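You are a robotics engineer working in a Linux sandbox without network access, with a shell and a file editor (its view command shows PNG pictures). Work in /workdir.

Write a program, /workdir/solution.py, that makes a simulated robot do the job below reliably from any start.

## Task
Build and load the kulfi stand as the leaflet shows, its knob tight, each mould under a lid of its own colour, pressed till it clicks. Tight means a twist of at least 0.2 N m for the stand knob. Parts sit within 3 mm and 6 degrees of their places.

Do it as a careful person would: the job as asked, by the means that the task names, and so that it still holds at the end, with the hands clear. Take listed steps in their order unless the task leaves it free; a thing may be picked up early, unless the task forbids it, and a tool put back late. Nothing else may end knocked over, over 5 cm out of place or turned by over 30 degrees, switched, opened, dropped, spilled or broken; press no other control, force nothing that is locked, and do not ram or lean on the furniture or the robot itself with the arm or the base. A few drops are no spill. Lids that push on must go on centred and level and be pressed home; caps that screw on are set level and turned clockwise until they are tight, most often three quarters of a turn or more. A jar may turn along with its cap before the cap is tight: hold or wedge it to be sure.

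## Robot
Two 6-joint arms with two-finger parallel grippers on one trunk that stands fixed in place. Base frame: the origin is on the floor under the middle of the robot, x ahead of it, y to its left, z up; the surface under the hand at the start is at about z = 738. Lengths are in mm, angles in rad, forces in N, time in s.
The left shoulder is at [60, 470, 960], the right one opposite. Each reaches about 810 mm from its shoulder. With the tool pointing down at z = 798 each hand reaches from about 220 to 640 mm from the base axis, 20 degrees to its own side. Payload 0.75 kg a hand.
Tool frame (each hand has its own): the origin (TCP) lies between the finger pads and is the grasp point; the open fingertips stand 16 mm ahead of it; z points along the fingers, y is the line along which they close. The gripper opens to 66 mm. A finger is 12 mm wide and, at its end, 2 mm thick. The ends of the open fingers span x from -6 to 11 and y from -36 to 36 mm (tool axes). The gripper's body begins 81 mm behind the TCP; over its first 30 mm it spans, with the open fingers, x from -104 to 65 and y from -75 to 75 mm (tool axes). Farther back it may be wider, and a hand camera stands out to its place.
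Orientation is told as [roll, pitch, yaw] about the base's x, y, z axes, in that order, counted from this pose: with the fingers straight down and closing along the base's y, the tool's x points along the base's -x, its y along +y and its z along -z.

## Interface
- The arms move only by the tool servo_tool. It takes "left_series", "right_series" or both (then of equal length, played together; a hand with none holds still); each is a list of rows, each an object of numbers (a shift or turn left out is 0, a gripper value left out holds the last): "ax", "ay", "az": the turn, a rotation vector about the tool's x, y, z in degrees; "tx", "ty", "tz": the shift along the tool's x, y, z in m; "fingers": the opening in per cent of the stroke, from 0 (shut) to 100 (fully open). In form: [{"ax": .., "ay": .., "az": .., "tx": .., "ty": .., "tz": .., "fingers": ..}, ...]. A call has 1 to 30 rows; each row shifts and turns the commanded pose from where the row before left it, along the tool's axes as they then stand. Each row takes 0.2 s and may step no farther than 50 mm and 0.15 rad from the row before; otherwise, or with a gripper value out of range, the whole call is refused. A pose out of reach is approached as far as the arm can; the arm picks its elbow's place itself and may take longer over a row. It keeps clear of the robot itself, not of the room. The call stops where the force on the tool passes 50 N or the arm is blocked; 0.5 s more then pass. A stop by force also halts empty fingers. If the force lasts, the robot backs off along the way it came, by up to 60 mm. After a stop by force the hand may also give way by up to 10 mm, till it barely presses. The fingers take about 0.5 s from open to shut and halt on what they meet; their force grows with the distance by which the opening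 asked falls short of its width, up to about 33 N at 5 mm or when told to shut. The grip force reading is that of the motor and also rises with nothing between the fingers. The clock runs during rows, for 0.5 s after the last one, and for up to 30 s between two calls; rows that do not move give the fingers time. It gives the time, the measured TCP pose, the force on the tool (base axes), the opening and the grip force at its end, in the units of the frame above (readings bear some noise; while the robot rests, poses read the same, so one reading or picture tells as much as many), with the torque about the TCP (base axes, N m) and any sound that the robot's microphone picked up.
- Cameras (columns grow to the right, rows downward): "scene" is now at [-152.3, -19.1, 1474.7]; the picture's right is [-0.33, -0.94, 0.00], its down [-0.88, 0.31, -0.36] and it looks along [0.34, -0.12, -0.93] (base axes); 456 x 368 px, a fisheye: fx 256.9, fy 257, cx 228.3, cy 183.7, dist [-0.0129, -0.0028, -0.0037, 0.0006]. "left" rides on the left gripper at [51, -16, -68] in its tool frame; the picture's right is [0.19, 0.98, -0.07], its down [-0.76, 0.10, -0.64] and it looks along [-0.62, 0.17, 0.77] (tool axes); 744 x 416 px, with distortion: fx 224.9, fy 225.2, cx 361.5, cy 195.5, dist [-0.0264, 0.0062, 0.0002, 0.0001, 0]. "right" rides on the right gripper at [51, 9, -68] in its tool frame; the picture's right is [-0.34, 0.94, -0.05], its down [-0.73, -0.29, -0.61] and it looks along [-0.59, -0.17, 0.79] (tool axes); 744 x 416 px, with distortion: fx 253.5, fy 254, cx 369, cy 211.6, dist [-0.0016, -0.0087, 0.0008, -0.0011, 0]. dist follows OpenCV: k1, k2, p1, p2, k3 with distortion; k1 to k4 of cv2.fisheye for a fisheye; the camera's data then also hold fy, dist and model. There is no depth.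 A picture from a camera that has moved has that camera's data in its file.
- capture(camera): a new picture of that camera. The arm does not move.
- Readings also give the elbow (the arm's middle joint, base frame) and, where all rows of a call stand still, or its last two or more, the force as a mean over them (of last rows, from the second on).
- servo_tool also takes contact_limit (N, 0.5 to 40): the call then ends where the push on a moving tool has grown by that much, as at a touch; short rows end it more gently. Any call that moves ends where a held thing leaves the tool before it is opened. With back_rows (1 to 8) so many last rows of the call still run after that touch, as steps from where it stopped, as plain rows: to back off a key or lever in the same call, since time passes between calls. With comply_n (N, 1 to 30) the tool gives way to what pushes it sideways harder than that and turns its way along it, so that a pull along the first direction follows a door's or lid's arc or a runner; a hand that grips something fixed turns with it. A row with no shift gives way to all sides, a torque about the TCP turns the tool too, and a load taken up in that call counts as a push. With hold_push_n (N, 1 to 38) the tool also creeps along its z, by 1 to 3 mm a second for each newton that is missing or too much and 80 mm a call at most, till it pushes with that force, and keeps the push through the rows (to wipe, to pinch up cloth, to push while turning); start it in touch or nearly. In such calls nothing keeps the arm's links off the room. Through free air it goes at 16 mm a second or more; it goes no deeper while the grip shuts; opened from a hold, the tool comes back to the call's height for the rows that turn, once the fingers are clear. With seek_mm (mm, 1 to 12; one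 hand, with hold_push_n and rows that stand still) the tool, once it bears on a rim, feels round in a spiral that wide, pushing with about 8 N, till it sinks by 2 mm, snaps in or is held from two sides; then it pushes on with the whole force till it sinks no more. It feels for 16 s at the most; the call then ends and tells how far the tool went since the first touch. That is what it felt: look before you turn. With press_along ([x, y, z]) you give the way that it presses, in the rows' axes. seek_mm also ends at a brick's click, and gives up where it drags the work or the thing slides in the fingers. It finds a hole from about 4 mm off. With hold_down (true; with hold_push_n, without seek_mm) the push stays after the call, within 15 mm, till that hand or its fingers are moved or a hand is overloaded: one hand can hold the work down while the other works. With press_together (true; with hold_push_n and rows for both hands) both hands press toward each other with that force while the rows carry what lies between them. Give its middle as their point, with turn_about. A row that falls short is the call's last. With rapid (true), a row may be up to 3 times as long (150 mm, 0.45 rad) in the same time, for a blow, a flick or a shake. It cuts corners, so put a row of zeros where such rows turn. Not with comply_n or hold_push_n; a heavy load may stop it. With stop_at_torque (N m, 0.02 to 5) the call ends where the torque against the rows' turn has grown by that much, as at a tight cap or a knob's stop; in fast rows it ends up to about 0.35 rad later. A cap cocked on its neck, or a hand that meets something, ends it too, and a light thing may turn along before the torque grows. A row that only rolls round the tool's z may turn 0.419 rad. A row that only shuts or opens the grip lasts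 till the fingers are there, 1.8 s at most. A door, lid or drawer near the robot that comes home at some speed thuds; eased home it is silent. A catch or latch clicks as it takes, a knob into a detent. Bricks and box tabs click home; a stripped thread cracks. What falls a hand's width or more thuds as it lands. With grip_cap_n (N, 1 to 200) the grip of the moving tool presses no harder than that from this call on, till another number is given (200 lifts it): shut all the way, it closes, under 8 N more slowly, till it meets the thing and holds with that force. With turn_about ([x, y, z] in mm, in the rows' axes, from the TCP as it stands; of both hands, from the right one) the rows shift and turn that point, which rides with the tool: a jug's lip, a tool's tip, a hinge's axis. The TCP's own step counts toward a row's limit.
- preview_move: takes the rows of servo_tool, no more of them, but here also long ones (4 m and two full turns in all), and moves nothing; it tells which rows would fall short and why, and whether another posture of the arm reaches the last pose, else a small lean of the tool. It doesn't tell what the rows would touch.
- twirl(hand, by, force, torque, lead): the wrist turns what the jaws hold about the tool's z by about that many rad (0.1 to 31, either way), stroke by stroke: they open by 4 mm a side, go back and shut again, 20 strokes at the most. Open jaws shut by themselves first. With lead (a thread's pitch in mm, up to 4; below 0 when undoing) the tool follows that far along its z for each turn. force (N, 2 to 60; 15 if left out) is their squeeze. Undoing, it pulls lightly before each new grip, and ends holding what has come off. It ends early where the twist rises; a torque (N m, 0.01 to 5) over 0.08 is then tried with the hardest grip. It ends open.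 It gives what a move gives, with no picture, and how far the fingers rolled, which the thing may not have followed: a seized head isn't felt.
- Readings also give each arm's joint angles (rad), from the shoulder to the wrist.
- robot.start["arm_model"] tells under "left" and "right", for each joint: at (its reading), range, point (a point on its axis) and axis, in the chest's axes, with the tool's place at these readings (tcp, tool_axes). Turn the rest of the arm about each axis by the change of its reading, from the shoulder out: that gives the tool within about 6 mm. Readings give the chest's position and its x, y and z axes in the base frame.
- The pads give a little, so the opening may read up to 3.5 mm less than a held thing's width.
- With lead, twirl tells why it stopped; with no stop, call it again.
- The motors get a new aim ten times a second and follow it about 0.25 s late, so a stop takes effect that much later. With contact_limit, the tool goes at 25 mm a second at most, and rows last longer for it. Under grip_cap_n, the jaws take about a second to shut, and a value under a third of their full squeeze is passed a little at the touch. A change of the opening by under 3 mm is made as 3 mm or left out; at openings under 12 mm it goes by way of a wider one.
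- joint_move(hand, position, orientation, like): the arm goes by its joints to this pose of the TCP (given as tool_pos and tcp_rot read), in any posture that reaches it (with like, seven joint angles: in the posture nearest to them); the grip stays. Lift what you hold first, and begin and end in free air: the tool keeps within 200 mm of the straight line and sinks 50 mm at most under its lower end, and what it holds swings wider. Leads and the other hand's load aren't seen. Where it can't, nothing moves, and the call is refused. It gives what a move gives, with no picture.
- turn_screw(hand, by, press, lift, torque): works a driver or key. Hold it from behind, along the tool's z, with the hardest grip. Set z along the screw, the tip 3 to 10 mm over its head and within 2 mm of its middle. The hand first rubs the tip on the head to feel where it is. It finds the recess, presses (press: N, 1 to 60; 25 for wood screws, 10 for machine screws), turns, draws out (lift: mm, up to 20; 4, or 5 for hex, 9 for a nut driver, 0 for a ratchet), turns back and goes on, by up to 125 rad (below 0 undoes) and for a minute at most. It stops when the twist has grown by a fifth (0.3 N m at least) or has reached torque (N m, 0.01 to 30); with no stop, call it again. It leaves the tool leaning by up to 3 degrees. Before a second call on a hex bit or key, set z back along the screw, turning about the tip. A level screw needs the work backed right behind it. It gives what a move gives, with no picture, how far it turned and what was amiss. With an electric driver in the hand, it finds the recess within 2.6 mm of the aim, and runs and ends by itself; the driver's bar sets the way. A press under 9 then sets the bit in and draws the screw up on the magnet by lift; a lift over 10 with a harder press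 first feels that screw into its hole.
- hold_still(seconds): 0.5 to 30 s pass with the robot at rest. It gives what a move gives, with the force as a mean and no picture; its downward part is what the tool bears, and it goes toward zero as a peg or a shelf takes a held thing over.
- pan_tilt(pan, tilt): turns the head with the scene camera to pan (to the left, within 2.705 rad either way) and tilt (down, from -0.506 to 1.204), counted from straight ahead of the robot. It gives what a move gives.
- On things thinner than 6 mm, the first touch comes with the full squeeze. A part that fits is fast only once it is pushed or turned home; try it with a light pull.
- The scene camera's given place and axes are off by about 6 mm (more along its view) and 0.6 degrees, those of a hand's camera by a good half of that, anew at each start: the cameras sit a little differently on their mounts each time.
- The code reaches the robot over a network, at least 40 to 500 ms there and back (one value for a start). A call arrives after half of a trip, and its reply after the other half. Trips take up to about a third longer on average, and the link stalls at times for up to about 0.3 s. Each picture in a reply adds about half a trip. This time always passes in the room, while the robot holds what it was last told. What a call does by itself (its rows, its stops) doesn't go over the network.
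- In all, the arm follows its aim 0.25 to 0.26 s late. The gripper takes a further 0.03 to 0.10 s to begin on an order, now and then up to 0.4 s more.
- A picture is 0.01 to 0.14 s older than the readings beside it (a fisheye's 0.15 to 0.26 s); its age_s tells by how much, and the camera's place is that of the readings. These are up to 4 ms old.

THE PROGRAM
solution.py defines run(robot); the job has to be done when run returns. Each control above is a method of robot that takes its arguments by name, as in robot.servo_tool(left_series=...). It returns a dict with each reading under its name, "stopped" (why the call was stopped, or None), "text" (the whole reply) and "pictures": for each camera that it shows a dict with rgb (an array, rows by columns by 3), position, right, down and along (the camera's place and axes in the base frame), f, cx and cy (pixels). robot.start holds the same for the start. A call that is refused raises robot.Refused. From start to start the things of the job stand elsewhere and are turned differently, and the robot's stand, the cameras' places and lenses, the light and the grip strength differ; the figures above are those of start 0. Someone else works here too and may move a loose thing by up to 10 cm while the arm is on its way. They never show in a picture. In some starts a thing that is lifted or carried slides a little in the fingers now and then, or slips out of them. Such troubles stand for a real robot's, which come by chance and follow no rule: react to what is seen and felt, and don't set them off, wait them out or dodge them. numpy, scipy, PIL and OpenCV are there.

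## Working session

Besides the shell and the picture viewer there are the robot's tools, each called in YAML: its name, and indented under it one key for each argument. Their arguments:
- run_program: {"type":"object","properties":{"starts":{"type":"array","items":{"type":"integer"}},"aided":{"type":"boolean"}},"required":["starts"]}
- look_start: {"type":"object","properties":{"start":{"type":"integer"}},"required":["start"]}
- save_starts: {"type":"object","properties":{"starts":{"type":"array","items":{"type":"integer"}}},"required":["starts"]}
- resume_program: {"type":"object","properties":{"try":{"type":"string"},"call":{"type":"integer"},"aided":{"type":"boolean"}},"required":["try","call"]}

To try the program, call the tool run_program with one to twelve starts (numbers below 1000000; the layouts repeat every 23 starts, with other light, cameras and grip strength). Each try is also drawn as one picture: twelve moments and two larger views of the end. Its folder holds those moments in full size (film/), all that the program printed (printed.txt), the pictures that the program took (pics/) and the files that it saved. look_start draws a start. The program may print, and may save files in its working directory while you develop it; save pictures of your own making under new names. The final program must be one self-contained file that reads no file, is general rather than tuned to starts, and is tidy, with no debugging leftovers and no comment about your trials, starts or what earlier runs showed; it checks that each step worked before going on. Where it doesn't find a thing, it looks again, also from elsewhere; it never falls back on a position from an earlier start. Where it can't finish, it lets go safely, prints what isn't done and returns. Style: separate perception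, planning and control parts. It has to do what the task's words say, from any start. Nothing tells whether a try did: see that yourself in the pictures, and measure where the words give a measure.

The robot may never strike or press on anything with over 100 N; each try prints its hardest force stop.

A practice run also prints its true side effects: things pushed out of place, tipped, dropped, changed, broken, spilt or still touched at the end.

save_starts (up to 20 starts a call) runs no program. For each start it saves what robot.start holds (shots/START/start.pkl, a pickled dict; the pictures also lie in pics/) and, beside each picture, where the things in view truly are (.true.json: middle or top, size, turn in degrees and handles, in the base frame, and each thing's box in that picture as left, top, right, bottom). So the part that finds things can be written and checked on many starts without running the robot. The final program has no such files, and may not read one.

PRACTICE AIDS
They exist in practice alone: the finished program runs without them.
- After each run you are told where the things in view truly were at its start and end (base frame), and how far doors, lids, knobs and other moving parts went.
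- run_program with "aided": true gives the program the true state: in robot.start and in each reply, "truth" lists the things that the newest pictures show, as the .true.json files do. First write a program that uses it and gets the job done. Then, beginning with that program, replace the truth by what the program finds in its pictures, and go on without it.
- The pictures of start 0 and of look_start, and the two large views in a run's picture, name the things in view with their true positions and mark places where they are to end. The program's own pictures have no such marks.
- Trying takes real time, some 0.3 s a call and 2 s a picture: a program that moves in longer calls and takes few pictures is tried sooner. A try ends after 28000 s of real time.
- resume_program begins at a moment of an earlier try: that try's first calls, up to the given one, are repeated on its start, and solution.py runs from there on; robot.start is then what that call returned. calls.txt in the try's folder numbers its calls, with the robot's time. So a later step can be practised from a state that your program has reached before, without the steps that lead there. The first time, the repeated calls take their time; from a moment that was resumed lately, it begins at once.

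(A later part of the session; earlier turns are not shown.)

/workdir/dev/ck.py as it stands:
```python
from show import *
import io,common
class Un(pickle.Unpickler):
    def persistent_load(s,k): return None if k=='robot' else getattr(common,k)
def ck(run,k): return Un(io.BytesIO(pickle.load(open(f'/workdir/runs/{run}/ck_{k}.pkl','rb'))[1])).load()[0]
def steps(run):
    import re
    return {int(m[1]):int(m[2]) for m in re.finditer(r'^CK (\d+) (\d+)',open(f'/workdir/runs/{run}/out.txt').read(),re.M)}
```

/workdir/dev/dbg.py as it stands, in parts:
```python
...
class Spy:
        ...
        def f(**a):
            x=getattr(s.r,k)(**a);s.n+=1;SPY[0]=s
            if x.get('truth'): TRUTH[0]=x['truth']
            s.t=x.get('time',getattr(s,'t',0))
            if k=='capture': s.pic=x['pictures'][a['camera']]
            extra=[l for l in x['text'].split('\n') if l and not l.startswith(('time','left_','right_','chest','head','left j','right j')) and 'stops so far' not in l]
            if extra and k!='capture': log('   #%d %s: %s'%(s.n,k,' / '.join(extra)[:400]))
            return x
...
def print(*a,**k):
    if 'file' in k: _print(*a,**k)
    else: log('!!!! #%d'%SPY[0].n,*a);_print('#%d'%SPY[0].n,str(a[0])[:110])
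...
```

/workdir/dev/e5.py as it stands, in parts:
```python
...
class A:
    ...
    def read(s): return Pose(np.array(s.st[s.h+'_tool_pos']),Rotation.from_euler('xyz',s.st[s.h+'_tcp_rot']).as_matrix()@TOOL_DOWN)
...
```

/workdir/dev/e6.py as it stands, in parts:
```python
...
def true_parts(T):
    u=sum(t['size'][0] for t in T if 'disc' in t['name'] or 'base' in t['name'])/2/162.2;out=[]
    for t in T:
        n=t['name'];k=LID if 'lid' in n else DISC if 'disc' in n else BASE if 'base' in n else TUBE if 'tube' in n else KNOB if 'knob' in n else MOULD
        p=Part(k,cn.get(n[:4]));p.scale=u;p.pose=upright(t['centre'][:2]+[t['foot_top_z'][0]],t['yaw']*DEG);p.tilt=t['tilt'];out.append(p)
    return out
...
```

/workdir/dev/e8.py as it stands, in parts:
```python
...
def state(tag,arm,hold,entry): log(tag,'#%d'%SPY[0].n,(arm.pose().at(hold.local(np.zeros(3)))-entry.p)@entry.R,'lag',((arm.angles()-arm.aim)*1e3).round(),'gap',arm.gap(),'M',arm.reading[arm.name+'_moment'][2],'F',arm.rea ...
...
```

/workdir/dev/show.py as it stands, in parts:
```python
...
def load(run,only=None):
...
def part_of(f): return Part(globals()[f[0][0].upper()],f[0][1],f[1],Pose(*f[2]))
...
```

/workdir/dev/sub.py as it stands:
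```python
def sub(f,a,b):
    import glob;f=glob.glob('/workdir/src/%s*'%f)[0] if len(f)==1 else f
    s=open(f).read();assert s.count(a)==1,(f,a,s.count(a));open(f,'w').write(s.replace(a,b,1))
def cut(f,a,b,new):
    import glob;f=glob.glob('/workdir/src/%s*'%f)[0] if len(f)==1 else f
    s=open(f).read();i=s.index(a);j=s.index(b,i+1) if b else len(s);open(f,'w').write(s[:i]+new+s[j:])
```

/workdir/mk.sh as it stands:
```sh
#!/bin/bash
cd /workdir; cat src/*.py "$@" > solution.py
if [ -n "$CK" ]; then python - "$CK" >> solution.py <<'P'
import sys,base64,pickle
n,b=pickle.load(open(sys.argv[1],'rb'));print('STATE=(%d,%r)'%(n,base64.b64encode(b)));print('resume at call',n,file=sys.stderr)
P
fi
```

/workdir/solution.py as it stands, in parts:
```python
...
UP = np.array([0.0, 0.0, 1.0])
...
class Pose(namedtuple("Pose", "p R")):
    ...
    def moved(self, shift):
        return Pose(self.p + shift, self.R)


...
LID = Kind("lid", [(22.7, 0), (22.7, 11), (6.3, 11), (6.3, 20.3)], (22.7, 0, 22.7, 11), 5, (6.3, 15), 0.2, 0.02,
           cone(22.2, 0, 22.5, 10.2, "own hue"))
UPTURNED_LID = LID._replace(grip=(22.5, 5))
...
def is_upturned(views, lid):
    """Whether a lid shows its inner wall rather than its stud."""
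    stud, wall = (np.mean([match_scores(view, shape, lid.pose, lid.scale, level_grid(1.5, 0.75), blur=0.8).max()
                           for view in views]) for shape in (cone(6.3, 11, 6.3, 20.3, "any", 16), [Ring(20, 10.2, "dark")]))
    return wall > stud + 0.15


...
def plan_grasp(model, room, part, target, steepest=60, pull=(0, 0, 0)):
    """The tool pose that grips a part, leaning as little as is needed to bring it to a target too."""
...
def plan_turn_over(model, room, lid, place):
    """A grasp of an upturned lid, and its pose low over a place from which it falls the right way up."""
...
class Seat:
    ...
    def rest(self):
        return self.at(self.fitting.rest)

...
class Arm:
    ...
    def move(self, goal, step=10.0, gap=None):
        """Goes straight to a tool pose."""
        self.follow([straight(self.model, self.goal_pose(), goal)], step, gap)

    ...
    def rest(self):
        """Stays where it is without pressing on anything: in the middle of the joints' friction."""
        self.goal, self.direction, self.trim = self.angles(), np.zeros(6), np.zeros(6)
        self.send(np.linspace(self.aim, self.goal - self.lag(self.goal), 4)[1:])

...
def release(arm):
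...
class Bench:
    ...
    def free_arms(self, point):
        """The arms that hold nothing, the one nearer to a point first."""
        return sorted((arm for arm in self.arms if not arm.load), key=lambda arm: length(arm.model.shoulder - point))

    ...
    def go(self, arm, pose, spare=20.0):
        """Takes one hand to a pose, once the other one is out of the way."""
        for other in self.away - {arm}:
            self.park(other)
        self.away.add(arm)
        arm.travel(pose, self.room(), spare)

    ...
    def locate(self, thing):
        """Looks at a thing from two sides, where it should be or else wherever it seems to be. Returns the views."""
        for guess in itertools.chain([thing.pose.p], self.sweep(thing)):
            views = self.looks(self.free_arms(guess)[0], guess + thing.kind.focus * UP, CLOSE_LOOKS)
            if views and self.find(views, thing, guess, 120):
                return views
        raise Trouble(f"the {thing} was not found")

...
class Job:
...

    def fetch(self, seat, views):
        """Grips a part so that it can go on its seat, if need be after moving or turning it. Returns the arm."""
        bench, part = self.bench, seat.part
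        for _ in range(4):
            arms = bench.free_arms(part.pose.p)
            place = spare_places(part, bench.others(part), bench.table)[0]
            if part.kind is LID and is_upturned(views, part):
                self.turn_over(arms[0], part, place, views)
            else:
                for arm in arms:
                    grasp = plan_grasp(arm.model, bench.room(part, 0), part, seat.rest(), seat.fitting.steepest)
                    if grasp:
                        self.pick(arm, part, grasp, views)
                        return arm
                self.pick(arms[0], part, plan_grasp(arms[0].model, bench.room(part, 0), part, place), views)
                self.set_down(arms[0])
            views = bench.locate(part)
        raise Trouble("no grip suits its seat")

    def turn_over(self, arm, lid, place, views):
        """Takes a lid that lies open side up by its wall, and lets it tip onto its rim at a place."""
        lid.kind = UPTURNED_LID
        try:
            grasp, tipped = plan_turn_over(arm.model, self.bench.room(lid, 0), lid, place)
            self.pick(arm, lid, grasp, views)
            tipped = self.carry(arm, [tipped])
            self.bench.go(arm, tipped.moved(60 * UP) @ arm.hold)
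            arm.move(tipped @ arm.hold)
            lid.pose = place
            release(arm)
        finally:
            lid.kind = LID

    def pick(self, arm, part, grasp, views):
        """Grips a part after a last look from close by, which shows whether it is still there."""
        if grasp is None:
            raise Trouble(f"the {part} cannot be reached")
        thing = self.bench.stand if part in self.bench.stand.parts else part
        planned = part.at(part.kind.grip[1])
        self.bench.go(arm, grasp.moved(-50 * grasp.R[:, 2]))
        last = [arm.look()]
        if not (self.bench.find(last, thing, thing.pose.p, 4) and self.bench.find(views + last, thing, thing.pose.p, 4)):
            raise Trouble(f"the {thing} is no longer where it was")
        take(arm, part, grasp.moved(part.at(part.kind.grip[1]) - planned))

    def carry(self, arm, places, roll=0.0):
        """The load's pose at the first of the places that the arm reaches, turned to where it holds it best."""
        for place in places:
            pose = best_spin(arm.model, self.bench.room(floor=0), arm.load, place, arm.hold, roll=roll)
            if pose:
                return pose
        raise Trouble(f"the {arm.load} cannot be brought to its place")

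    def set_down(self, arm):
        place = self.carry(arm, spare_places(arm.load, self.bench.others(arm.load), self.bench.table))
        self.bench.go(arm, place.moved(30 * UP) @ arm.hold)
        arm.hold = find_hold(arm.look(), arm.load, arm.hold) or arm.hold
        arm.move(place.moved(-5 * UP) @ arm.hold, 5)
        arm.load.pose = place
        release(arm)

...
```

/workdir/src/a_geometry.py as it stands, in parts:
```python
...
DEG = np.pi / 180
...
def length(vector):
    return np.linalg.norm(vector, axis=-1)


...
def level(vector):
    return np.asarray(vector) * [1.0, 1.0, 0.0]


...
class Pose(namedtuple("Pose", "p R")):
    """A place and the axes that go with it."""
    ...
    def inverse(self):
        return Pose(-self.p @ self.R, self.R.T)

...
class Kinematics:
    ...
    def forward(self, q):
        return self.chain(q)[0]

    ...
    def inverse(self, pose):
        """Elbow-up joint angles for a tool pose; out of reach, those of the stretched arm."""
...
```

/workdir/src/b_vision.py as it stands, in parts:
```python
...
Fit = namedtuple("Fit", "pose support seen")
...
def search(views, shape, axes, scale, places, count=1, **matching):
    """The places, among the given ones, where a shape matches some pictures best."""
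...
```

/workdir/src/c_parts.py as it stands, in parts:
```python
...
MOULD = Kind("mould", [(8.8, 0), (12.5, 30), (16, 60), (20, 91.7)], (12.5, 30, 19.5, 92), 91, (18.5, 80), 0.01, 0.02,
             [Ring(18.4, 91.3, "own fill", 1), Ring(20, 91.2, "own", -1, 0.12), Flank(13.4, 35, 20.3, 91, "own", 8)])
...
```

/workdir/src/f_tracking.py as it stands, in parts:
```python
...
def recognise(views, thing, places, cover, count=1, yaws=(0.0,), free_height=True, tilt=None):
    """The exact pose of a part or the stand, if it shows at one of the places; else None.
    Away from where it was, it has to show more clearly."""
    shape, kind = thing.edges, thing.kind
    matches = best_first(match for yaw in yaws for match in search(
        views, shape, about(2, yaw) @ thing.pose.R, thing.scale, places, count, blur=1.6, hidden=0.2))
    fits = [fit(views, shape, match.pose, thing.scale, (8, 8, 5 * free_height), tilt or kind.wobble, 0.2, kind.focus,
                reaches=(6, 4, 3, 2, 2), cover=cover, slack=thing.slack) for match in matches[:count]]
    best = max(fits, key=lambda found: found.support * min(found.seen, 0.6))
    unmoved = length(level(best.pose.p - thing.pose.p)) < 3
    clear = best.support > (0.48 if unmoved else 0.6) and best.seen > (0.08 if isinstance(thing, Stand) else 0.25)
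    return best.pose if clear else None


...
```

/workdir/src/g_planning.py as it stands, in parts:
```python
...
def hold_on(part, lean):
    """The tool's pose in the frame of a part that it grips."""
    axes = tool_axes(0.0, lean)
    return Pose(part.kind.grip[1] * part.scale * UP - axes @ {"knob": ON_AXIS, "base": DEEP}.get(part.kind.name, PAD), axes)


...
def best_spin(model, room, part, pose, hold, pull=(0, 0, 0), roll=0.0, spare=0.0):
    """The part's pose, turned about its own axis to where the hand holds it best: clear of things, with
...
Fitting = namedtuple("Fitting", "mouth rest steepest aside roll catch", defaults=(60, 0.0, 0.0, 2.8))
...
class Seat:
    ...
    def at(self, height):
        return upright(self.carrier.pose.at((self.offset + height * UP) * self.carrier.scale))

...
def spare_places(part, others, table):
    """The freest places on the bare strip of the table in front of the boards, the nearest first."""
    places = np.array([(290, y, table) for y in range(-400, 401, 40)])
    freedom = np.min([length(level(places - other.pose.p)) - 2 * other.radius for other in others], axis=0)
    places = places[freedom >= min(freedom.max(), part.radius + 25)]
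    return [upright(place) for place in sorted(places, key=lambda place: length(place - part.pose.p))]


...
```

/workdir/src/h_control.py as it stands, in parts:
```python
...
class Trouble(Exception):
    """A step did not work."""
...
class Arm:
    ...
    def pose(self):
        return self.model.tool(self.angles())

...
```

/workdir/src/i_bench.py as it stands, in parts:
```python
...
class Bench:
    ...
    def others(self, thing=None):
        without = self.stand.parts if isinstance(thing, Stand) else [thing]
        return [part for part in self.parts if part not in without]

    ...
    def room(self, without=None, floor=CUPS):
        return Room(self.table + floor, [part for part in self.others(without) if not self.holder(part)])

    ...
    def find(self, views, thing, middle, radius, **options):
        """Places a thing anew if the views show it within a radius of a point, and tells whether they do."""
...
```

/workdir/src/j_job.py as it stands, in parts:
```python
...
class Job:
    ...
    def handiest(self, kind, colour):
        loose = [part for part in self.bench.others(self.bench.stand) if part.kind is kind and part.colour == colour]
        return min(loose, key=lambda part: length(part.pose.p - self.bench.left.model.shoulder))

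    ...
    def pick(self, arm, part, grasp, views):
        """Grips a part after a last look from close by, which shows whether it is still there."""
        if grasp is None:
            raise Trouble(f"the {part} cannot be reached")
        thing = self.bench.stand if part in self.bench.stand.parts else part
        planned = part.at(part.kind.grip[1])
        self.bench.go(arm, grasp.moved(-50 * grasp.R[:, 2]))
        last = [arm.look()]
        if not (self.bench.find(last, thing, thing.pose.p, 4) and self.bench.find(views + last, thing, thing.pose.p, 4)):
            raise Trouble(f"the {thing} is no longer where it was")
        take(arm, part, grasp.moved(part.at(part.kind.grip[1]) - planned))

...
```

View /workdir/v/a.png

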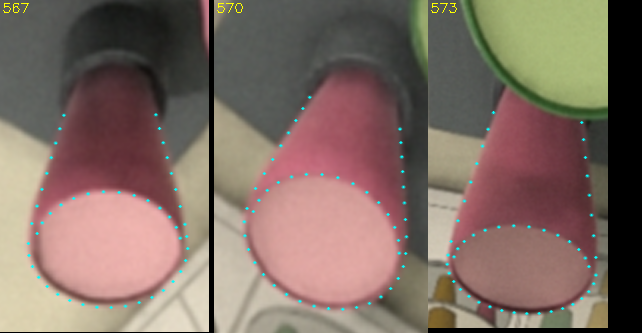

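```bash
cd /workdir/dev; cat common.py; cat > t18.py <<'E'
from ck import *
run=sys.argv[1];V,M=load(run);J=ck(run,1)
print('scales',[(str(p)[-5:],round(p.scale,3)) for p in J.bench.parts],[ (h,(m.errors[:6]*1e3).round(),m.errors[6:12].round(1),(m.errors[12:]*1e3).round(),m.mount_shift.round(1)) for h,m in M.items()])
for n,v in V.items():
    if len(sys.argv)>2 and not int(sys.argv[2])<=n<=int(sys.argv[3]): continue
    F=[f for f in v.rec['fits'] if f[0] and f[3]>.6]
    if not F: continue
    p=part_of(F[0]);T=[q for q in true_parts([t for t in v.rec['truth'] if 'board' not in t['name']]) if q.kind is p.kind and q.colour==p.colour]
    if not T: continue
    t=min(T,key=lambda q:length(q.pose.p-p.pose.p));print(n,v.rec['hand'][0],p,v.state.round(2),t.pose.p,(p.pose.p-t.pose.p).round(1))
E
python t18.py 034_start117 300 545 2>&1 | cut -c1-700
```

```text
import pickle,sys,glob,time
exec(''.join(open(f).read() for f in sorted(glob.glob('/workdir/src/*.py'))))
exec(open('/workdir/dev/e6.py').read().split('def run')[0])
np.set_printoptions(suppress=True,linewidth=220,precision=2)
def dots(im,view,shape,pose,u,col,k=1,r=10):
    for p in view.project(pose.at(outline(view,shape,pose,u).points)): cv2.circle(im,tuple((((p+.5)*k-.5)*16).clip(-1e5,1e5).astype(int).tolist()),r,col,-1,cv2.LINE_AA,4)
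def save(ims,cols,name='a',sc=1):
    h=max(i.shape[0] for i in ims);w=max(i.shape[1] for i in ims);M=np.zeros((-(-len(ims)//cols)*h,cols*w,3),np.uint8)
    for k,i in enumerate(ims): r,c=divmod(k,cols);M[r*h:r*h+i.shape[0],c*w:c*w+i.shape[1]]=i
    cv2.imwrite(f'/workdir/v/{name}.png',cv2.resize(M,None,fx=sc,fy=sc,interpolation=cv2.INTER_AREA)[...,::-1])
def surveys(only=None):
    for s in only or (3,4,6,8,9,12,14,15,17,19,21,23):
        st,T,log=pickle.load(open(f'/workdir/runs/011_start{s}/log.pkl','rb'));yield s,st,true_parts(T),log
def surveyed(only=None):
    C=pickle.load(open('/workdir/dev/surv.pkl','rb'))
    for s,st,P,log in surveys(only):
        head,M,parts,X=C[s];parts=[Part(globals()[k.upper()],*a) for k,*a in parts]
        for p in P: p.pose=X.inverse()@p.pose
        yield s,head.view(log[0][1]),[M[c].view(p,66) for c,p,r in log[1:]],M,parts,P
import io
class Un(pickle.Unpickler):
    def persistent_load(s,k): return None if k=='robot' else globals()[k]
def ck(run,name): return Un(io.BytesIO(pickle.load(open(glob.glob(f'/workdir/runs/{run}*/ck_{name}.pkl')[0],'rb'))[1])).load()
scales [('disc', np.float64(1.044)), ('mould', np.float64(1.044)), ('mould', np.float64(1.044)), ('mould', np.float64(1.044)), ('mould', np.float64(1.044)), ('mould', np.float64(1.044)), ('mould', np.float64(1.044)), ('w lid', np.float64(1.044)), ('w lid', np.float64(1.044)), ('k lid', np.float64(1.044)), ('k lid', np.float64(1.044)), ('n lid', np.float64(1.044)), ('n lid', np.float64(1.044)), ('base', np.float64(1.044)), ('knob', np.float64(1.044)), ('tube', np.float64(1.044))] [('left', array([ 11.,   1.,  -9., -58., -43., -14.]), array([-7.7,  3.3,  3. ,  0.1, -0.1, -0. ]), array([ 3., -8., -0.]), array([-3.3,  2. ,  5.1])), ('right', array([-9., -1.,  2., -2., 18., -4.]),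 array([ 1. ,  1
388 l base [-0.82  0.45  1.59 -0.22  1.06  1.26] [316.  25. 732.] [0.2 0.3 2.8]
391 l base [-1.25  0.39  1.67  0.33  1.02 -1.19] [316.  25. 732.] [0.2 0.3 2.8]
394 l yellow mould [-0.1   0.57  1.14 -0.17  1.35  1.09] [595. 339. 740.] [ 2.  -3.   4.2]
397 l yellow mould [-0.4   0.52  1.23  0.29  1.3  -1.06] [595. 339. 740.] [ 2.  -3.   4.2]
400 l yellow mould [-0.26  0.75  1.    0.06  1.37  0.03] [595. 339. 740.] [ 2.3 -2.7  5.3]
415 l base [-0.87  0.54  1.53 -0.22  1.    1.22] [316.  25. 732.] [0.1 0.7 3.3]
418 l base [-1.03  0.4   1.78  0.05  0.74  0.05] [316.  25. 732.] [0.1 0.7 3.3]
421 l yellow mould [-0.47  0.53  1.24 -0.18  1.3   1.11] [512. 101. 717.] [-14.   43.2  29.1]
424 l yellow mould [-0.79  0.48  1.32  0.29  1.25 -1.08] [512. 101. 717.] [-14.   43.2  29.1]
428 l base [-0.87  0.54  1.53 -0.22  1.    1.22] [316.  25. 732.] [0.2 0.6 3.2]
431 l base [-1.03  0.4   1.77  0.05  0.75  0.05] [316.  25. 732.] [0.2 0.6 3.2]
434 l yellow mould [-0.48  0.54  1.19 -0.17  1.33  1.1 ] [512. 101. 717.] [-13.9  43.1  29.3]
437 l yellow mould [-0.79  0.49  1.28  0.29  1.29 -1.06] [512. 101. 717.] [-13.9  43.1  29.3]
441 l base [-0.87  0.54  1.53 -0.23  1.    1.23] [316.  25. 732.] [0.2 0.5 2.9]
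444 l base [-1.03  0.4   1.78  0.05  0.74  0.05] [316.  25. 732.] [0.2 0.5 2.9]
447 l yellow mould [-0.48  0.55  1.19 -0.17  1.33  1.1 ] [512. 101. 717.] [-14.1  43.2  30.1]
450 l yellow mould [-0.8   0.49  1.28  0.3   1.29 -1.07] [512. 101. 717.] [-14.1  43.2  30.1]
456 r yellow mould [0.76 0.96 1.06 0.55 0.53 1.43] [512. 101. 717.] [-14.3  43.2  30. ]
470 r base [ 0.74  0.82  1.1   1.    1.19 -1.73] [316.  25. 732.] [-1.4  2.1  2.9]
473 r base [ 0.74  0.82  1.1   1.    1.19 -1.73] [316.  25. 732.] [-1.4  2.2  2.9]
487 l base [-0.87  0.54  1.54 -0.22  1.    1.22] [316.  25. 732.] [0.3 0.5 2.9]
490 l base [-1.03  0.4   1.78  0.05  0.74  0.05] [316.  25. 732.] [0.3 0.5 2.9]
493 l yellow mould [-0.49 -0.14  2.18 -0.23  1.06  1.33] [291. 240. 732.] [ 2.1 -0.9  2.8]
496 l yellow mould [-1.05 -0.19  2.23  0.34  1.05 -1.25] [291. 240. 732.] [ 2.1 -0.9  2.8]
499 l yellow mould [-0.78  0.11  2.08  0.06  0.99  0.02] [291. 240. 732.] [2.7 0.  3.4]
509 l yellow mould [-0.94  0.74  0.95  0.05  1.51 -0.01] [376.  41. 813.] [-1.  -0.1  3.6]
519 l base [-0.94  0.72  1.06  0.07  1.38 -0.01] [316.  25. 732.] [-0.   0.9  2.9]
522 l pink mould [-0.22  0.96  0.46 -0.16  1.64  1.01] [649. 186. 740.] [-5.7 -5.9  4.6]
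525 l pink mould [-0.48  0.93  0.46  0.27  1.64 -0.96] [649. 186. 740.] [-5.7 -5.9  4.6]
528 l pink mould [-0.54  0.76  1.08  0.32  0.88 -0.5 ] [649. 186. 740.] [ 1.3 -3.1  4.5]
531 l base [-0.9   0.34  1.76 -0.14  0.89  0.72] [316.  25. 732.] [0.4 0.4 2.7]
534 l base [-1.25  0.41  1.65  0.33  1.03 -1.19] [316.  25. 732.] [0.4 0.4 2.7]
537 l pink mould [-0.33  0.96  0.47 -0.16  1.62  1.  ] [657. 259. 740.] [-4.  -6.2  4.3]
540 l pink mould [-0.58  0.94  0.46  0.28  1.63 -0.96] [657. 259. 740.] [-4.  -6.2  4.3]
543 l pink mould [-0.52  0.75  1.11  0.23  0.84 -0.35] [649. 186. 740.] [ 3.3 -4.9  3.8]
```

```bash
cd /workdir/dev; python - <<'E'
from show import *
import glob
for run in sorted(glob.glob('/workdir/runs/03[024]_*')):
    run=run.split('/')[-1]
    try: R,_=pickle.load(open(f'/workdir/runs/{run}/views.pkl','rb'))
    except Exception: continue
    V,M=load(run,[-1]);out=[]
    for r in R:
        m=M[r['hand']];p=r['pic'];l,_,rr=np.linalg.svd(np.column_stack([p[k] for k in ("right","down","along")]));P=Pose(np.array(p['position']),l@rr)@m.given_mount.inverse()
        q=m.inverse(P);e=length(m.forward(q).p-P.p)
        if q[2]<0.5: out.append('%d:%.2f/%.1f'%(r['n'],q[2],e))
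    print(run,*out[:14])
E
```

```text
030_start100 63:0.46/0.0 290:0.47/0.0 317:0.47/0.0 320:0.46/0.9
030_start101
030_start102 150:0.46/0.0
030_start103 276:0.48/0.0 303:0.48/0.0 306:0.46/0.1 364:0.46/0.8 367:0.46/0.1 393:0.46/0.0 396:0.47/0.0 571:0.46/0.3 794:0.46/0.2 797:0.46/0.3 800:0.47/0.0 803:0.47/0.0 812:0.46/0.0 815:0.47/0.0
030_start105 348:0.46/0.5 379:0.47/0.0 440:0.49/0.0 443:0.46/0.3 455:0.47/0.0 458:0.46/0.4
030_start18 133:0.46/0.3 314:0.46/0.1 398:0.46/0.5 401:0.46/0.3
032_start106
032_start107
032_start108 149:0.46/0.0 295:0.46/0.4 381:0.47/0.0 384:0.46/0.2
032_start109 283:0.46/0.8 371:0.48/0.0 374:0.46/0.3
032_start111
032_start112 93:0.46/0.0 96:0.47/0.0
034_start113 63:0.46/1.2 66:0.47/0.0 131:0.47/0.0 134:0.48/0.0 161:0.46/0.5
034_start114
034_start115 91:0.46/0.0 94:0.46/0.2 124:0.47/0.0
034_start116 91:0.46/0.1 94:0.46/0.2 186:0.46/0.6
034_start117 522:0.46/0.8 525:0.46/0.1 537:0.47/0.0 540:0.46/0.1 552:0.46/0.2 555:0.46/0.3 567:0.46/0.2 570:0.46/0.2 582:0.46/0.5 585:0.46/0.0 597:0.46/0.0 600:0.47/0.0 612:0.46/0.7 615:0.48/0.0
034_start118 63:0.46/0.3 66:0.47/0.0
```

```bash
cd /workdir; cat > dev/t19.py <<'E'
import re,glob,sys,numpy as np
for run in sorted(glob.glob('/workdir/runs/'+sys.argv[1])):
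    L=[l for l in open(run+'/out.txt') if l.startswith('  fit recognise')];P={};out=[]
    for l in L:
        m=re.match(r'  fit recognise (.*?) \[([\d, ]+)\] sup (\S+) seen (\S+) p \[(.*?)\]',l)
        if not m: continue
        k=tuple(map(int,m[2].split(',')));s=float(m[3])
        if k not in P or s>P[k][0]: P[k]=(s,np.array(m[5].split(),float),m[1])
    for k in P:
        if len(k)==3 and k[:2] in P and k[2:] in P:
            d=P[k[2:]][1]-P[k[:2]][1]
            if np.linalg.norm(d)>2.5: out.append('%d %s %s %.2f;'%(k[2],P[k][2].split()[-1],d.round(0).astype(int),P[k][0]))
    print(run[-8:],*out[:7])
E
python dev/t19.py '03[024]_*'
```

```text
start100 172 knob [-1  0  3] 0.86;
start101 183 knob [-1  0  2] 0.72; 482 lid [-1  0  2] 0.98; 612 lid [-1  0  3] 0.98; 658 lid [-1  0  3] 0.94; 769 lid [-2  0  6] 0.65; 794 lid [-1  0  6] 0.60; 820 lid [-2  0  6] 0.70;
start102 176 knob [-1  0  2] 0.82;
start103 172 knob [-1  0  3] 0.80; 714 lid [-1  0  3] 0.98; 756 lid [-1  0  3] 0.96;
start105 189 knob [-1  0  3] 0.85; 385 mould [54 97 -1] 0.94; 446 mould [-3  3  3] 0.57; 461 mould [-3  3  3] 0.61; 532 lid [-1  1  2] 0.96; 705 lid [-1  0  2] 1.00;
_start18 494 lid [-1  1  3] 0.87; 726 lid [-2  0  3] 0.94;
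start106
start107 174 knob [-1  0  3] 0.69;
start108 179 knob [0 0 3] 0.71;
start109 174 knob [-1  0  2] 0.72; 498 lid [-1  0  2] 0.93; 596 lid [-1  0  2] 0.97;
start111 186 knob [-1  0  3] 0.83; 652 lid [-1  0  3] 0.93;
start112 572 lid [-1  1  4] 0.84;
start113 200 knob [-1 -1  3] 0.84;
start114 200 knob [0 0 2] 0.78; 481 mould [ 0  2 -6] 0.75; 600 lid [0 2 5] 0.80; 624 lid [1 0 4] 0.78; 648 lid [1 0 3] 0.72; 672 lid [2 0 5] 0.78; 699 lid [1 0 4] 0.75;
start115
start116 226 knob [0 0 2] 0.79; 517 mould [ 1  1 -2] 0.67; 828 lid [-1  0  2] 0.92;
start117 239 knob [-1  0  2] 0.77; 528 mould [7 3 0] 0.39; 543 mould [8 2 0] 0.34; 558 mould [ 9  2 -1] 0.34; 573 mould [ 8  3 -1] 0.26; 588 mould [ 8  3 -1] 0.27; 603 mould [ 8  3 -2] 0.48;
start118
```

```bash
cd /workdir/dev && python - <<'E'
from sub import *
sub('f','''    best = max(fits, key=lambda found: found.support * min(found.seen, 0.6))
''','''    for twin in (part for part in cover if str(part) == str(thing)):
        fits = [found for found in fits if length(found.pose.p - twin.pose.p) > twin.radius]
    best = max(fits, key=lambda found: found.support * min(found.seen, 0.6), default=Fit(thing.pose, 0, 0))
''')
sub('j','''        if not (self.bench.find(last, thing, thing.pose.p, 4) and self.bench.find(views + last, thing, thing.pose.p, 4)):
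            raise Trouble(f"the {thing} is no longer where it was")
''','''        if not self.bench.find(last, thing, thing.pose.p, 4):
            raise Trouble(f"the {thing} is no longer where it was")
        close = thing.pose
        self.bench.find(views + last, thing, close.p, 4)
        if length(level(thing.pose.p - close.p)) > 3:
            thing.pose = close
''')
sub('j','''"""Grips a part after a last look from close by, which shows whether it is still there."""''','''"""Grips a part after a last look from close by, which counts where the earlier views disagree."""''')
E
cat > t20.py <<'E'
from ck import *
import re
for run in sys.argv[1:]:
    txt=open(f'/workdir/runs/{run}/out.txt').read();n=int(re.search(r'#(\d+) Fitting.*cannot be reached',txt)[1]);k=max(k for k,c in steps(run).items() if c<n)
    J=ck(run,k);b=J.bench;V,_=load(run,range(n-8,n+1));v=V[max(V)];f=max(v.rec['fits'],key=lambda f:f[3]);p=J.handiest(MOULD,f[0][1]);p.pose=Pose(*f[2])
    print(run,k,p,p.pose.p,p.pose.R[:,2],'grip',p.at(80),'table',b.table,f[3])
    for arm in b.arms:
        print(arm.name,[l for l in range(-110,111,10) if best_spin(arm.model,b.room(p,0),p,p.pose,hold_on(p,l*DEG))])
        for pl in spare_places(p,b.others(p),b.table)[:4]: print('   ',pl.p,[l for l in range(-110,111,10) if abs(l)>30 and best_spin(arm.model,b.room(p,0),p,pl,hold_on(p,l*DEG))])
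E
python t20.py 034_start113 034_start115 034_start117
```

```text
034_start113 4 pink mould [544.61 142.39 745.98] [-0.04 -1.    0.09] grip [541.47  58.34 753.64] table 736.4768397476226 0.8828125
left [-110, -100, -90, -80, 90, 100, 110]
    [290.   280.   736.48] [-70, -60, -50, -40, 40, 50, 60, 70, 80, 90]
    [290.   320.   736.48] [-70, -60, -50, -40, 40, 50, 60, 70, 80, 90]
    [290.   360.   736.48] [-70, -60, -50, -40, 40, 50, 60, 70, 80, 90, 100]
    [290.   400.   736.48] [-70, -60, -50, -40, 40, 50, 60, 70, 80, 90]
right []
    [290.   280.   736.48] []
    [290.   320.   736.48] []
    [290.   360.   736.48] []
    [290.   400.   736.48] []
034_start115 4 yellow mould [519.56 236.09 755.14] [1.   0.04 0.08] grip [599.16 239.29 761.35] table 737.429786100049 0.8461538461538461
left []
    [290.   240.   737.43] [-70, -60, -50, -40, 40, 50, 60, 70, 80, 90]
    [290.   280.   737.43] [-70, -60, -50, -40, 40, 50, 60, 70, 80, 90, 100]
    [290.   320.   737.43] [-70, -60, -50, -40, 40, 50, 60, 70, 80, 90, 100]
    [290.   360.   737.43] [-70, -60, -50, -40, 40, 50, 60, 70, 80, 90, 100]
right []
    [290.   240.   737.43] [-50, 50, 60, 70]
    [290.   280.   737.43] []
    [290.   320.   737.43] []
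    [290.   360.   737.43] []
034_start117 4 yellow mould [498.   144.25 746.15] [ 0.3  -0.95  0.12] grip [523.31  65.27 755.86] table 736.7782160281191 0.7651515151515151
left [-110, -100, -90, 90, 100, 110]
    [290.   240.   736.78] [-70, -60, -50, -40, 40, 50, 60, 70, 80, 90, 100]
    [290.   280.   736.78] [-70, -60, -50, -40, 40, 50, 60, 70, 80, 90, 100]
    [290.   320.   736.78] [-70, -60, -50, -40, 40, 50, 60, 70, 80, 90, 100]
    [290.   360.   736.78] [-70, -60, -50, -40, 40, 50, 60, 70, 80, 90, 100]
right []
    [290.   240.   736.78] [-50, 60, 70]
    [290.   280.   736.78] []
    [290.   320.   736.78] []
    [290.   360.   736.78] []
```

```bash
cd /workdir/dev && python - <<'E'
from sub import *
cut('j','    def fetch','    def pick','''    def fetch(self, seat, views):
        """Grips a part so that it can go on its seat, if need be after moving or turning it. Returns the arm."""
        bench, part = self.bench, seat.part
        for _ in range(4):
            places = spare_places(part, bench.others(part), bench.table)
            if part.kind is LID and is_upturned(views, part):
                self.turn_over(part, places[0], views)
            elif arm := self.pick_for(part, [seat.rest()], seat.fitting.steepest, views):
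                return arm
            elif arm := self.pick_for(part, places[:6:2], 100, views):
                self.set_down(arm)
            else:
                break
            views = bench.locate(part)
        raise Trouble("no grip suits its seat")

    def pick_for(self, part, targets, steepest, views):
        """Grips a part so that it can be brought to one of the targets. Returns the arm, if there is a way."""
        for arm, target in itertools.product(self.bench.free_arms(part.pose.p), targets):
            if grasp := plan_grasp(arm.model, self.bench.room(part, 0), part, target, steepest):
                self.pick(arm, part, grasp, views)
                return arm
        return None

    def turn_over(self, lid, place, views):
        """Takes a lid that lies open side up by its wall, and lets it tip onto its rim at a place."""
        arm, lid.kind = self.bench.free_arms(lid.pose.p)[0], UPTURNED_LID
        try:
            grasp, tipped = plan_turn_over(arm.model, self.bench.room(lid, 0), lid, place)
            self.pick(arm, lid, grasp, views)
            tipped = self.carry(arm, [tipped])
            self.bench.go(arm, tipped.moved(60 * UP) @ arm.hold)
            arm.move(tipped @ arm.hold)
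            lid.pose = place
            release(arm)
        finally:
            lid.kind = LID

''')
E
cd ..; ./mk.sh dev/dbg.py; python -c "
exec(open('solution.py').read().replace(\"open('out.txt','w')\",'None'))"
```

```text
(no output)
```

run_program:
  starts: [119,120,121,122,127,140]
  aided: true

```text
start 119: the program ran to its end; ended at 1720 s after 807 calls; force stops 0; side effects: none; picture: runs/036_start119/film.png
truly, at the start (base frame, mm): kulfi stand base middle [529.0, 83.0, 785.0], turned -99.0 degrees; spacer tube middle [451.0, -130.0, 774.0], turned 123.0 degrees; mould holder disc middle [594.0, -151.0, 761.0], turned -48.0 degrees; pistachio kulfi mould middle [662.0, 438.0, 799.0], turned 5.0 degrees; rose kulfi mould middle [668.0, 294.0, 799.0], turned -89.0 degrees; mango kulfi mould middle [598.0, 363.0, 799.0], turned -79.0 degrees; pistachio kulfi mould middle [601.0, 291.0, 799.0], turned 91.0 degrees; rose kulfi mould middle [665.0, 366.0, 799.0], turned 29.0 degrees; mango kulfi mould middle [595.0, 435.0, 799.0], turned -167.0 degrees; stand knob middle [443.0, -237.0, 765.0], turned 121.0 degrees; green mould lid middle [460.0, 488.0, 760.0], turned -80.0 degrees; pink mould lid middle [528.0, 371.0, 763.0], turned 126.0 degrees; yellow mould lid middle [534.0, 294.0, 763.0], turned 174.0 degrees; green mould lid middle [524.0, 443.0, 763.0], turned -22.0 degrees; pink mould lid middle [463.0, 355.0, 763.0], turned -165.0 degrees; yellow mould lid middle [459.0, 278.0, 763.0], turned -156.0 degrees
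truly, at the end (base frame, mm): kulfi stand base middle [313.0, 23.0, 785.0], turned -94.0 degrees; mould holder disc middle [312.0, 24.0, 806.0], turned -16.0 degrees; pistachio kulfi mould middle [355.0, 64.0, 801.0], turned -48.0 degrees; mango kulfi mould middle [255.0, 40.0, 801.0], turned 166.0 degrees; pistachio kulfi mould middle [270.0, -19.0, 801.0], turned 50.0 degrees; rose kulfi mould middle [328.0, -35.0, 801.0], turned -47.0 degrees; mango kulfi mould middle [370.0, 7.0, 801.0], turned 141.0 degrees; stand knob middle [313.0, 23.0, 827.0], turned 35.0 degrees; green mould lid middle [270.0, -19.0, 851.0], turned 42.0 degrees; pink mould lid middle [298.0, 81.0, 851.0], turned 82.0 degrees; yellow mould lid middle [255.0, 40.0, 851.0], turned 130.0 degrees; green mould lid middle [355.0, 64.0, 851.0], turned -74.0 degrees; pink mould lid middle [328.0, -35.0, 851.0], turned 151.0 degrees; yellow mould lid middle [370.0, 7.0, 851.0], turned 174.0 degrees; mould board middle [573.0, 362.0, 763.0], turned -88.0 degrees
#175 Fitting the knob: the knob is no longer where it was.
#803 ALL DONE

start 120: the program ran to its end; ended at 1399 s after 706 calls; force stops 0; side effects: none; picture: runs/036_start120/film.png
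truly, at the start (base frame, mm): kulfi stand base middle [572.0, 3.0, 785.0], turned 89.0 degrees; spacer tube middle [449.0, -349.0, 774.0], turned 158.0 degrees; mould holder disc middle [585.0, -240.0, 761.0], turned -176.0 degrees; rose kulfi mould middle [623.0, 220.0, 799.0], turned -86.0 degrees; mango kulfi mould middle [554.0, 291.0, 799.0], turned -147.0 degrees; pistachio kulfi mould middle [621.0, 366.0, 799.0], turned -147.0 degrees; rose kulfi mould middle [622.0, 293.0, 799.0], turned -112.0 degrees; mango kulfi mould middle [552.0, 365.0, 799.0], turned -144.0 degrees; pistachio kulfi mould middle [555.0, 218.0, 799.0], turned 114.0 degrees; stand knob middle [430.0, -181.0, 764.0], turned -105.0 degrees; pink mould lid middle [491.0, 283.0, 762.0], turned 138.0 degrees; yellow mould lid middle [491.0, 214.0, 762.0], turned 49.0 degrees; green mould lid middle [418.0, 367.0, 762.0], turned 123.0 degrees; pink mould lid middle [426.0, 292.0, 762.0], turned 145.0 degrees; yellow mould lid middle [406.0, 147.0, 758.0], turned 98.0 degrees; green mould lid middle [479.0, 375.0, 762.0], turned 179.0 degrees
truly, at the end (base frame, mm): kulfi stand base middle [306.0, 27.0, 785.0], turned 92.0 degrees; mould holder disc middle [306.0, 28.0, 806.0], turned -150.0 degrees; rose kulfi mould middle [254.0, -1.0, 801.0], turned -158.0 degrees; mango kulfi mould middle [306.0, -34.0, 801.0], turned 134.0 degrees; pistachio kulfi mould middle [358.0, -4.0, 801.0], turned 81.0 degrees; stand knob middle [306.0, 27.0, 828.0], turned -5.0 degrees; pink mould lid middle [360.0, 58.0, 852.0], turned 108.0 degrees; yellow mould lid middle [307.0, 88.0, 852.0], turned 20.0 degrees; green mould lid middle [358.0, -4.0, 852.0], turned 85.0 degrees; pink mould lid middle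 [254.0, -1.0, 852.0], turned 107.0 degrees; yellow mould lid middle [306.0, -34.0, 852.0], turned 111.0 degrees; green mould lid middle [255.0, 58.0, 852.0], turned 126.0 degrees; mould board middle [529.0, 292.0, 762.0], turned -89.0 degrees; lid board middle [558.0, -258.0, 757.0], turned -82.0 degrees
#702 ALL DONE

start 121: the program ran to its end; ended at 1544 s after 747 calls; force stops 0; side effects: none; picture: runs/036_start121/film.png
truly, at the start (base frame, mm): kulfi stand base middle [465.0, -22.0, 786.0], turned -116.0 degrees; spacer tube middle [379.0, -365.0, 775.0], turned 157.0 degrees; mould holder disc middle [508.0, -281.0, 761.0], turned 71.0 degrees; pistachio kulfi mould middle [640.0, 315.0, 801.0], turned -63.0 degrees; rose kulfi mould middle [641.0, 163.0, 801.0], turned -87.0 degrees; mango kulfi mould middle [570.0, 239.0, 801.0], turned 6.0 degrees; pistachio kulfi mould middle [570.0, 163.0, 801.0], turned 79.0 degrees; rose kulfi mould middle [641.0, 239.0, 801.0], turned -170.0 degrees; mango kulfi mould middle [569.0, 315.0, 801.0], turned 75.0 degrees; stand knob middle [378.0, -223.0, 765.0], turned -10.0 degrees; green mould lid middle [408.0, 343.0, 762.0], turned 19.0 degrees; pink mould lid middle [490.0, 228.0, 763.0], turned 137.0 degrees; yellow mould lid middle [505.0, 155.0, 763.0], turned 130.0 degrees; green mould lid middle [519.0, 359.0, 763.0], turned -157.0 degrees; pink mould lid middle [426.0, 234.0, 763.0], turned -145.0 degrees; yellow mould lid middle [422.0, 167.0, 763.0], turned 110.0 degrees
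truly, at the end (base frame, mm): kulfi stand base middle [323.0, 16.0, 786.0], turned -127.0 degrees; mould holder disc middle [323.0, 17.0, 808.0], turned 107.0 degrees; pistachio kulfi mould middle [367.0, 63.0, 803.0], turned -94.0 degrees; mango kulfi mould middle [262.0, 31.0, 803.0], turned -37.0 degrees; pistachio kulfi mould middle [281.0, -29.0, 803.0], turned 41.0 degrees; rose kulfi mould middle [343.0, -44.0, 803.0], turned 131.0 degrees; mango kulfi mould middle [385.0, 3.0, 803.0], turned 35.0 degrees; stand knob middle [323.0, 16.0, 831.0], turned -130.0 degrees; green mould lid middle [281.0, -29.0, 856.0], turned 174.0 degrees; pink mould lid middle [306.0, 77.0, 856.0], turned 106.0 degrees; yellow mould lid middle [262.0, 31.0, 856.0], turned 99.0 degrees; green mould lid middle [367.0, 63.0, 856.0], turned 165.0 degrees; pink mould lid middle [343.0, -43.0, 856.0], turned -177.0 degrees; yellow mould lid middle [385.0, 3.0, 856.0], turned 94.0 degrees; lid board middle [459.0, -282.0, 757.0], turned -95.0 degrees; mould board middle [544.0, 239.0, 763.0], turned -90.0 degrees
#685 Fitting the pink lid: it does not show on its seat.
#743 ALL DONE

start 122: the program ran to its end; ended at 842 s after 367 calls; force stops 0; side effects: none; picture: runs/036_start122/film.png
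truly, at the start (base frame, mm): kulfi stand base middle [547.0, 27.0, 783.0], turned -102.0 degrees; spacer tube middle [615.0, -140.0, 771.0], turned -123.0 degrees; mould holder disc middle [611.0, -301.0, 757.0], turned 103.0 degrees; pistachio kulfi mould middle [690.0, 375.0, 799.0], turned -136.0 degrees; mango kulfi mould middle [606.0, 304.0, 799.0], turned 103.0 degrees; rose kulfi mould middle [671.0, 216.0, 799.0], turned 68.0 degrees; pistachio kulfi mould middle [597.0, 225.0, 799.0], turned -127.0 degrees; mango kulfi mould middle [616.0, 384.0, 799.0], turned -131.0 degrees; rose kulfi mould middle [680.0, 295.0, 799.0], turned -158.0 degrees; stand knob middle [429.0, -335.0, 761.0], turned 24.0 degrees; green mould lid middle [443.0, 417.0, 759.0], turned 39.0 degrees; yellow mould lid middle [527.0, 237.0, 759.0], turned -83.0 degrees; pink mould lid middle [524.0, 301.0, 759.0], turned -155.0 degrees; green mould lid middle [534.0, 389.0, 759.0], turned -86.0 degrees; yellow mould lid middle [442.0, 242.0, 759.0], turned 160.0 degrees; pink mould lid middle [457.0, 310.0, 759.0], turned 52.0 degrees
truly, at the end (base frame, mm): kulfi stand base middle [322.0, 23.0, 783.0], turned -38.0 degrees; spacer tube middle [322.0, 23.0, 773.0], turned -93.0 degrees; mould holder disc middle [294.0, -278.0, 748.0], turned 119.0 degrees; pistachio kulfi mould middle [690.0, 375.0, 799.0], turned -136.0 degrees; mango kulfi mould middle [606.0, 304.0, 799.0], turned 103.0 degrees; rose kulfi mould middle [671.0, 216.0, 799.0], turned 68.0 degrees; pistachio kulfi mould middle [597.0, 225.0, 799.0], turned -127.0 degrees; mango kulfi mould middle [616.0, 384.0, 799.0], turned -131.0 degrees; rose kulfi mould middle [680.0, 295.0, 799.0], turned -158.0 degrees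; stand knob middle [429.0, -335.0, 761.0], turned 24.0 degrees; green mould lid middle [443.0, 417.0, 759.0], turned 39.0 degrees; yellow mould lid middle [527.0, 237.0, 759.0], turned -83.0 degrees; pink mould lid middle [524.0, 301.0, 759.0], turned -155.0 degrees; green mould lid middle [534.0, 389.0, 759.0], turned -86.0 degrees; yellow mould lid middle [442.0, 242.0, 759.0], turned 160.0 degrees; pink mould lid middle [457.0, 310.0, 759.0], turned 52.0 degrees
#151 Fitting the disc: its seat does not show clearly.
#170 Fitting the disc: its seat does not show clearly.
#212 Fitting the disc: its seat does not show clearly.
#231 Fitting the disc: its seat does not show clearly.
#274 Fitting the disc: its seat does not show clearly.
#293 Fitting the disc: its seat does not show clearly.
#336 Fitting the disc: its seat does not show clearly.
#355 Fitting the disc: its seat does not show clearly.
#355 STOP the disc could not be fitted

start 127: the program ran to its end; ended at 604 s after 274 calls; force stops 0; side effects: none; picture: runs/036_start127/film.png
truly, at the start (base frame, mm): kulfi stand base middle [480.0, 103.0, 793.0], turned -61.0 degrees; spacer tube middle [458.0, -117.0, 780.0], turned 38.0 degrees; mould holder disc middle [628.0, -136.0, 766.0], turned 5.0 degrees; pistachio kulfi mould middle [635.0, 444.0, 808.0], turned 114.0 degrees; rose kulfi mould middle [621.0, 284.0, 808.0], turned -41.0 degrees; mango kulfi mould middle [553.0, 370.0, 808.0], turned 95.0 degrees; pistachio kulfi mould middle [547.0, 291.0, 808.0], turned -34.0 degrees; rose kulfi mould middle [628.0, 364.0, 808.0], turned 58.0 degrees; mango kulfi mould middle [560.0, 450.0, 808.0], turned 129.0 degrees; stand knob middle [441.0, -177.0, 770.0], turned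 -148.0 degrees; green mould lid middle [408.0, 513.0, 766.0], turned -1.0 degrees; pink mould lid middle [487.0, 378.0, 768.0], turned -51.0 degrees; yellow mould lid middle [470.0, 309.0, 768.0], turned 147.0 degrees; green mould lid middle [496.0, 446.0, 768.0], turned -103.0 degrees; pink mould lid middle [412.0, 369.0, 768.0], turned -75.0 degrees; yellow mould lid middle [400.0, 293.0, 768.0], turned -168.0 degrees
truly, at the end (base frame, mm): kulfi stand base middle [336.0, 33.0, 793.0], turned -51.0 degrees; spacer tube middle [458.0, -117.0, 780.0], turned 38.0 degrees; mould holder disc middle [628.0, -136.0, 766.0], turned 5.0 degrees; pistachio kulfi mould middle [635.0, 444.0, 808.0], turned 114.0 degrees; rose kulfi mould middle [621.0, 284.0, 808.0], turned -41.0 degrees; mango kulfi mould middle [553.0, 370.0, 808.0], turned 95.0 degrees; pistachio kulfi mould middle [547.0, 291.0, 808.0], turned -34.0 degrees; rose kulfi mould middle [628.0, 364.0, 808.0], turned 58.0 degrees; mango kulfi mould middle [560.0, 450.0, 808.0], turned 129.0 degrees; stand knob middle [441.0, -177.0, 770.0], turned -148.0 degrees; green mould lid middle [408.0, 513.0, 766.0], turned -1.0 degrees; pink mould lid middle [487.0, 378.0, 768.0], turned -51.0 degrees; yellow mould lid middle [470.0, 309.0, 768.0], turned 147.0 degrees; green mould lid middle [496.0, 446.0, 768.0], turned -103.0 degrees; pink mould lid middle [412.0, 369.0, 768.0], turned -75.0 degrees; yellow mould lid middle [400.0, 293.0, 768.0], turned -168.0 degrees
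#80 Fitting the tube: stopped in row 6 (left hand): the arm was blocked; the commanded pose is now the measured on
#107 Fitting the tube: stopped in row 7 (left hand): the arm was blocked; the commanded pose is now the measured on
#133 Fitting the tube: stopped in row 7 (left hand): the arm was blocked; the commanded pose is now the measured on
#159 Fitting the tube: stopped in row 7 (left hand): the arm was blocked; the commanded pose is now the measured on
#185 Fitting the tube: stopped in row 7 (left hand): the arm was blocked; the commanded pose is now the measured on
#215 Fitting the tube: stopped in row 5 (left hand): the arm was blocked; the commanded pose is now the measured on
#243 Fitting the tube: stopped in row 6 (left hand): the arm was blocked; the commanded pose is now the measured on
#270 Fitting the tube: stopped in row 6 (left hand): the arm was blocked; the commanded pose is now the measured on
#270 STOP the tube could not be fitted

start 140: the program ran to its end; ended at 2385 s after 1123 calls; force stops 0; side effects: none; picture: runs/036_start140/film.png
truly, at the start (base frame, mm): kulfi stand base middle [514.0, 40.0, 774.0], turned 157.0 degrees; spacer tube middle [446.0, -331.0, 762.0], turned 9.0 degrees; mould holder disc middle [599.0, -227.0, 749.0], turned 105.0 degrees; pistachio kulfi mould middle [664.0, 332.0, 788.0], turned 126.0 degrees; rose kulfi mould middle [650.0, 185.0, 788.0], turned -170.0 degrees; mango kulfi mould middle [588.0, 265.0, 788.0], turned 143.0 degrees; pistachio kulfi mould middle [581.0, 192.0, 788.0], turned 154.0 degrees; rose kulfi mould middle [657.0, 259.0, 788.0], turned 178.0 degrees; mango kulfi mould middle [595.0, 339.0, 788.0], turned 14.0 degrees; stand knob middle [472.0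, -234.0, 753.0], turned -162.0 degrees; green mould lid middle [440.0, 350.0, 751.0], turned -4.0 degrees; pink mould lid middle [529.0, 275.0, 751.0], turned 102.0 degrees; yellow mould lid middle [519.0, 198.0, 751.0], turned -79.0 degrees; green mould lid middle [518.0, 340.0, 751.0], turned -111.0 degrees; pink mould lid middle [452.0, 281.0, 751.0], turned 154.0 degrees; yellow mould lid middle [445.0, 212.0, 751.0], turned -89.0 degrees
truly, at the end (base frame, mm): kulfi stand base middle [311.0, 24.0, 774.0], turned 173.0 degrees; mould holder disc middle [311.0, 25.0, 795.0], turned 139.0 degrees; pistachio kulfi mould middle [323.0, 84.0, 790.0], turned 113.0 degrees; mango kulfi mould middle [253.0, 4.0, 790.0], turned 129.0 degrees; pistachio kulfi mould middle [299.0, -36.0, 790.0], turned 140.0 degrees; rose kulfi mould middle [357.0, -15.0, 790.0], turned 143.0 degrees; mango kulfi mould middle [369.0, 45.0, 790.0], turned -23.0 degrees; stand knob middle [311.0, 24.0, 817.0], turned 52.0 degrees; green mould lid middle [299.0, -36.0, 841.0], turned -50.0 degrees; pink mould lid middle [264.0, 65.0, 841.0], turned 59.0 degrees; yellow mould lid middle [253.0, 4.0, 841.0], turned -116.0 degrees; green mould lid middle [323.0, 84.0, 841.0], turned -151.0 degrees; pink mould lid middle [357.0, -15.0, 841.0], turned 125.0 degrees; yellow mould lid middle [369.0, 45.0, 841.0], turned -112.0 degrees; mould board middle [562.0, 268.0, 751.0], turned -96.0 degrees; lid board middle [559.0, -237.0, 745.0], turned -93.0 degrees
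#508 Fitting the green mould: the green mould was not found.
#602 Fitting the green mould: the green mould was not found.
#696 Fitting the green mould: the green mould was not found.
#790 Fitting the green mould: the green mould was not found.
#1119 ALL DONE
```

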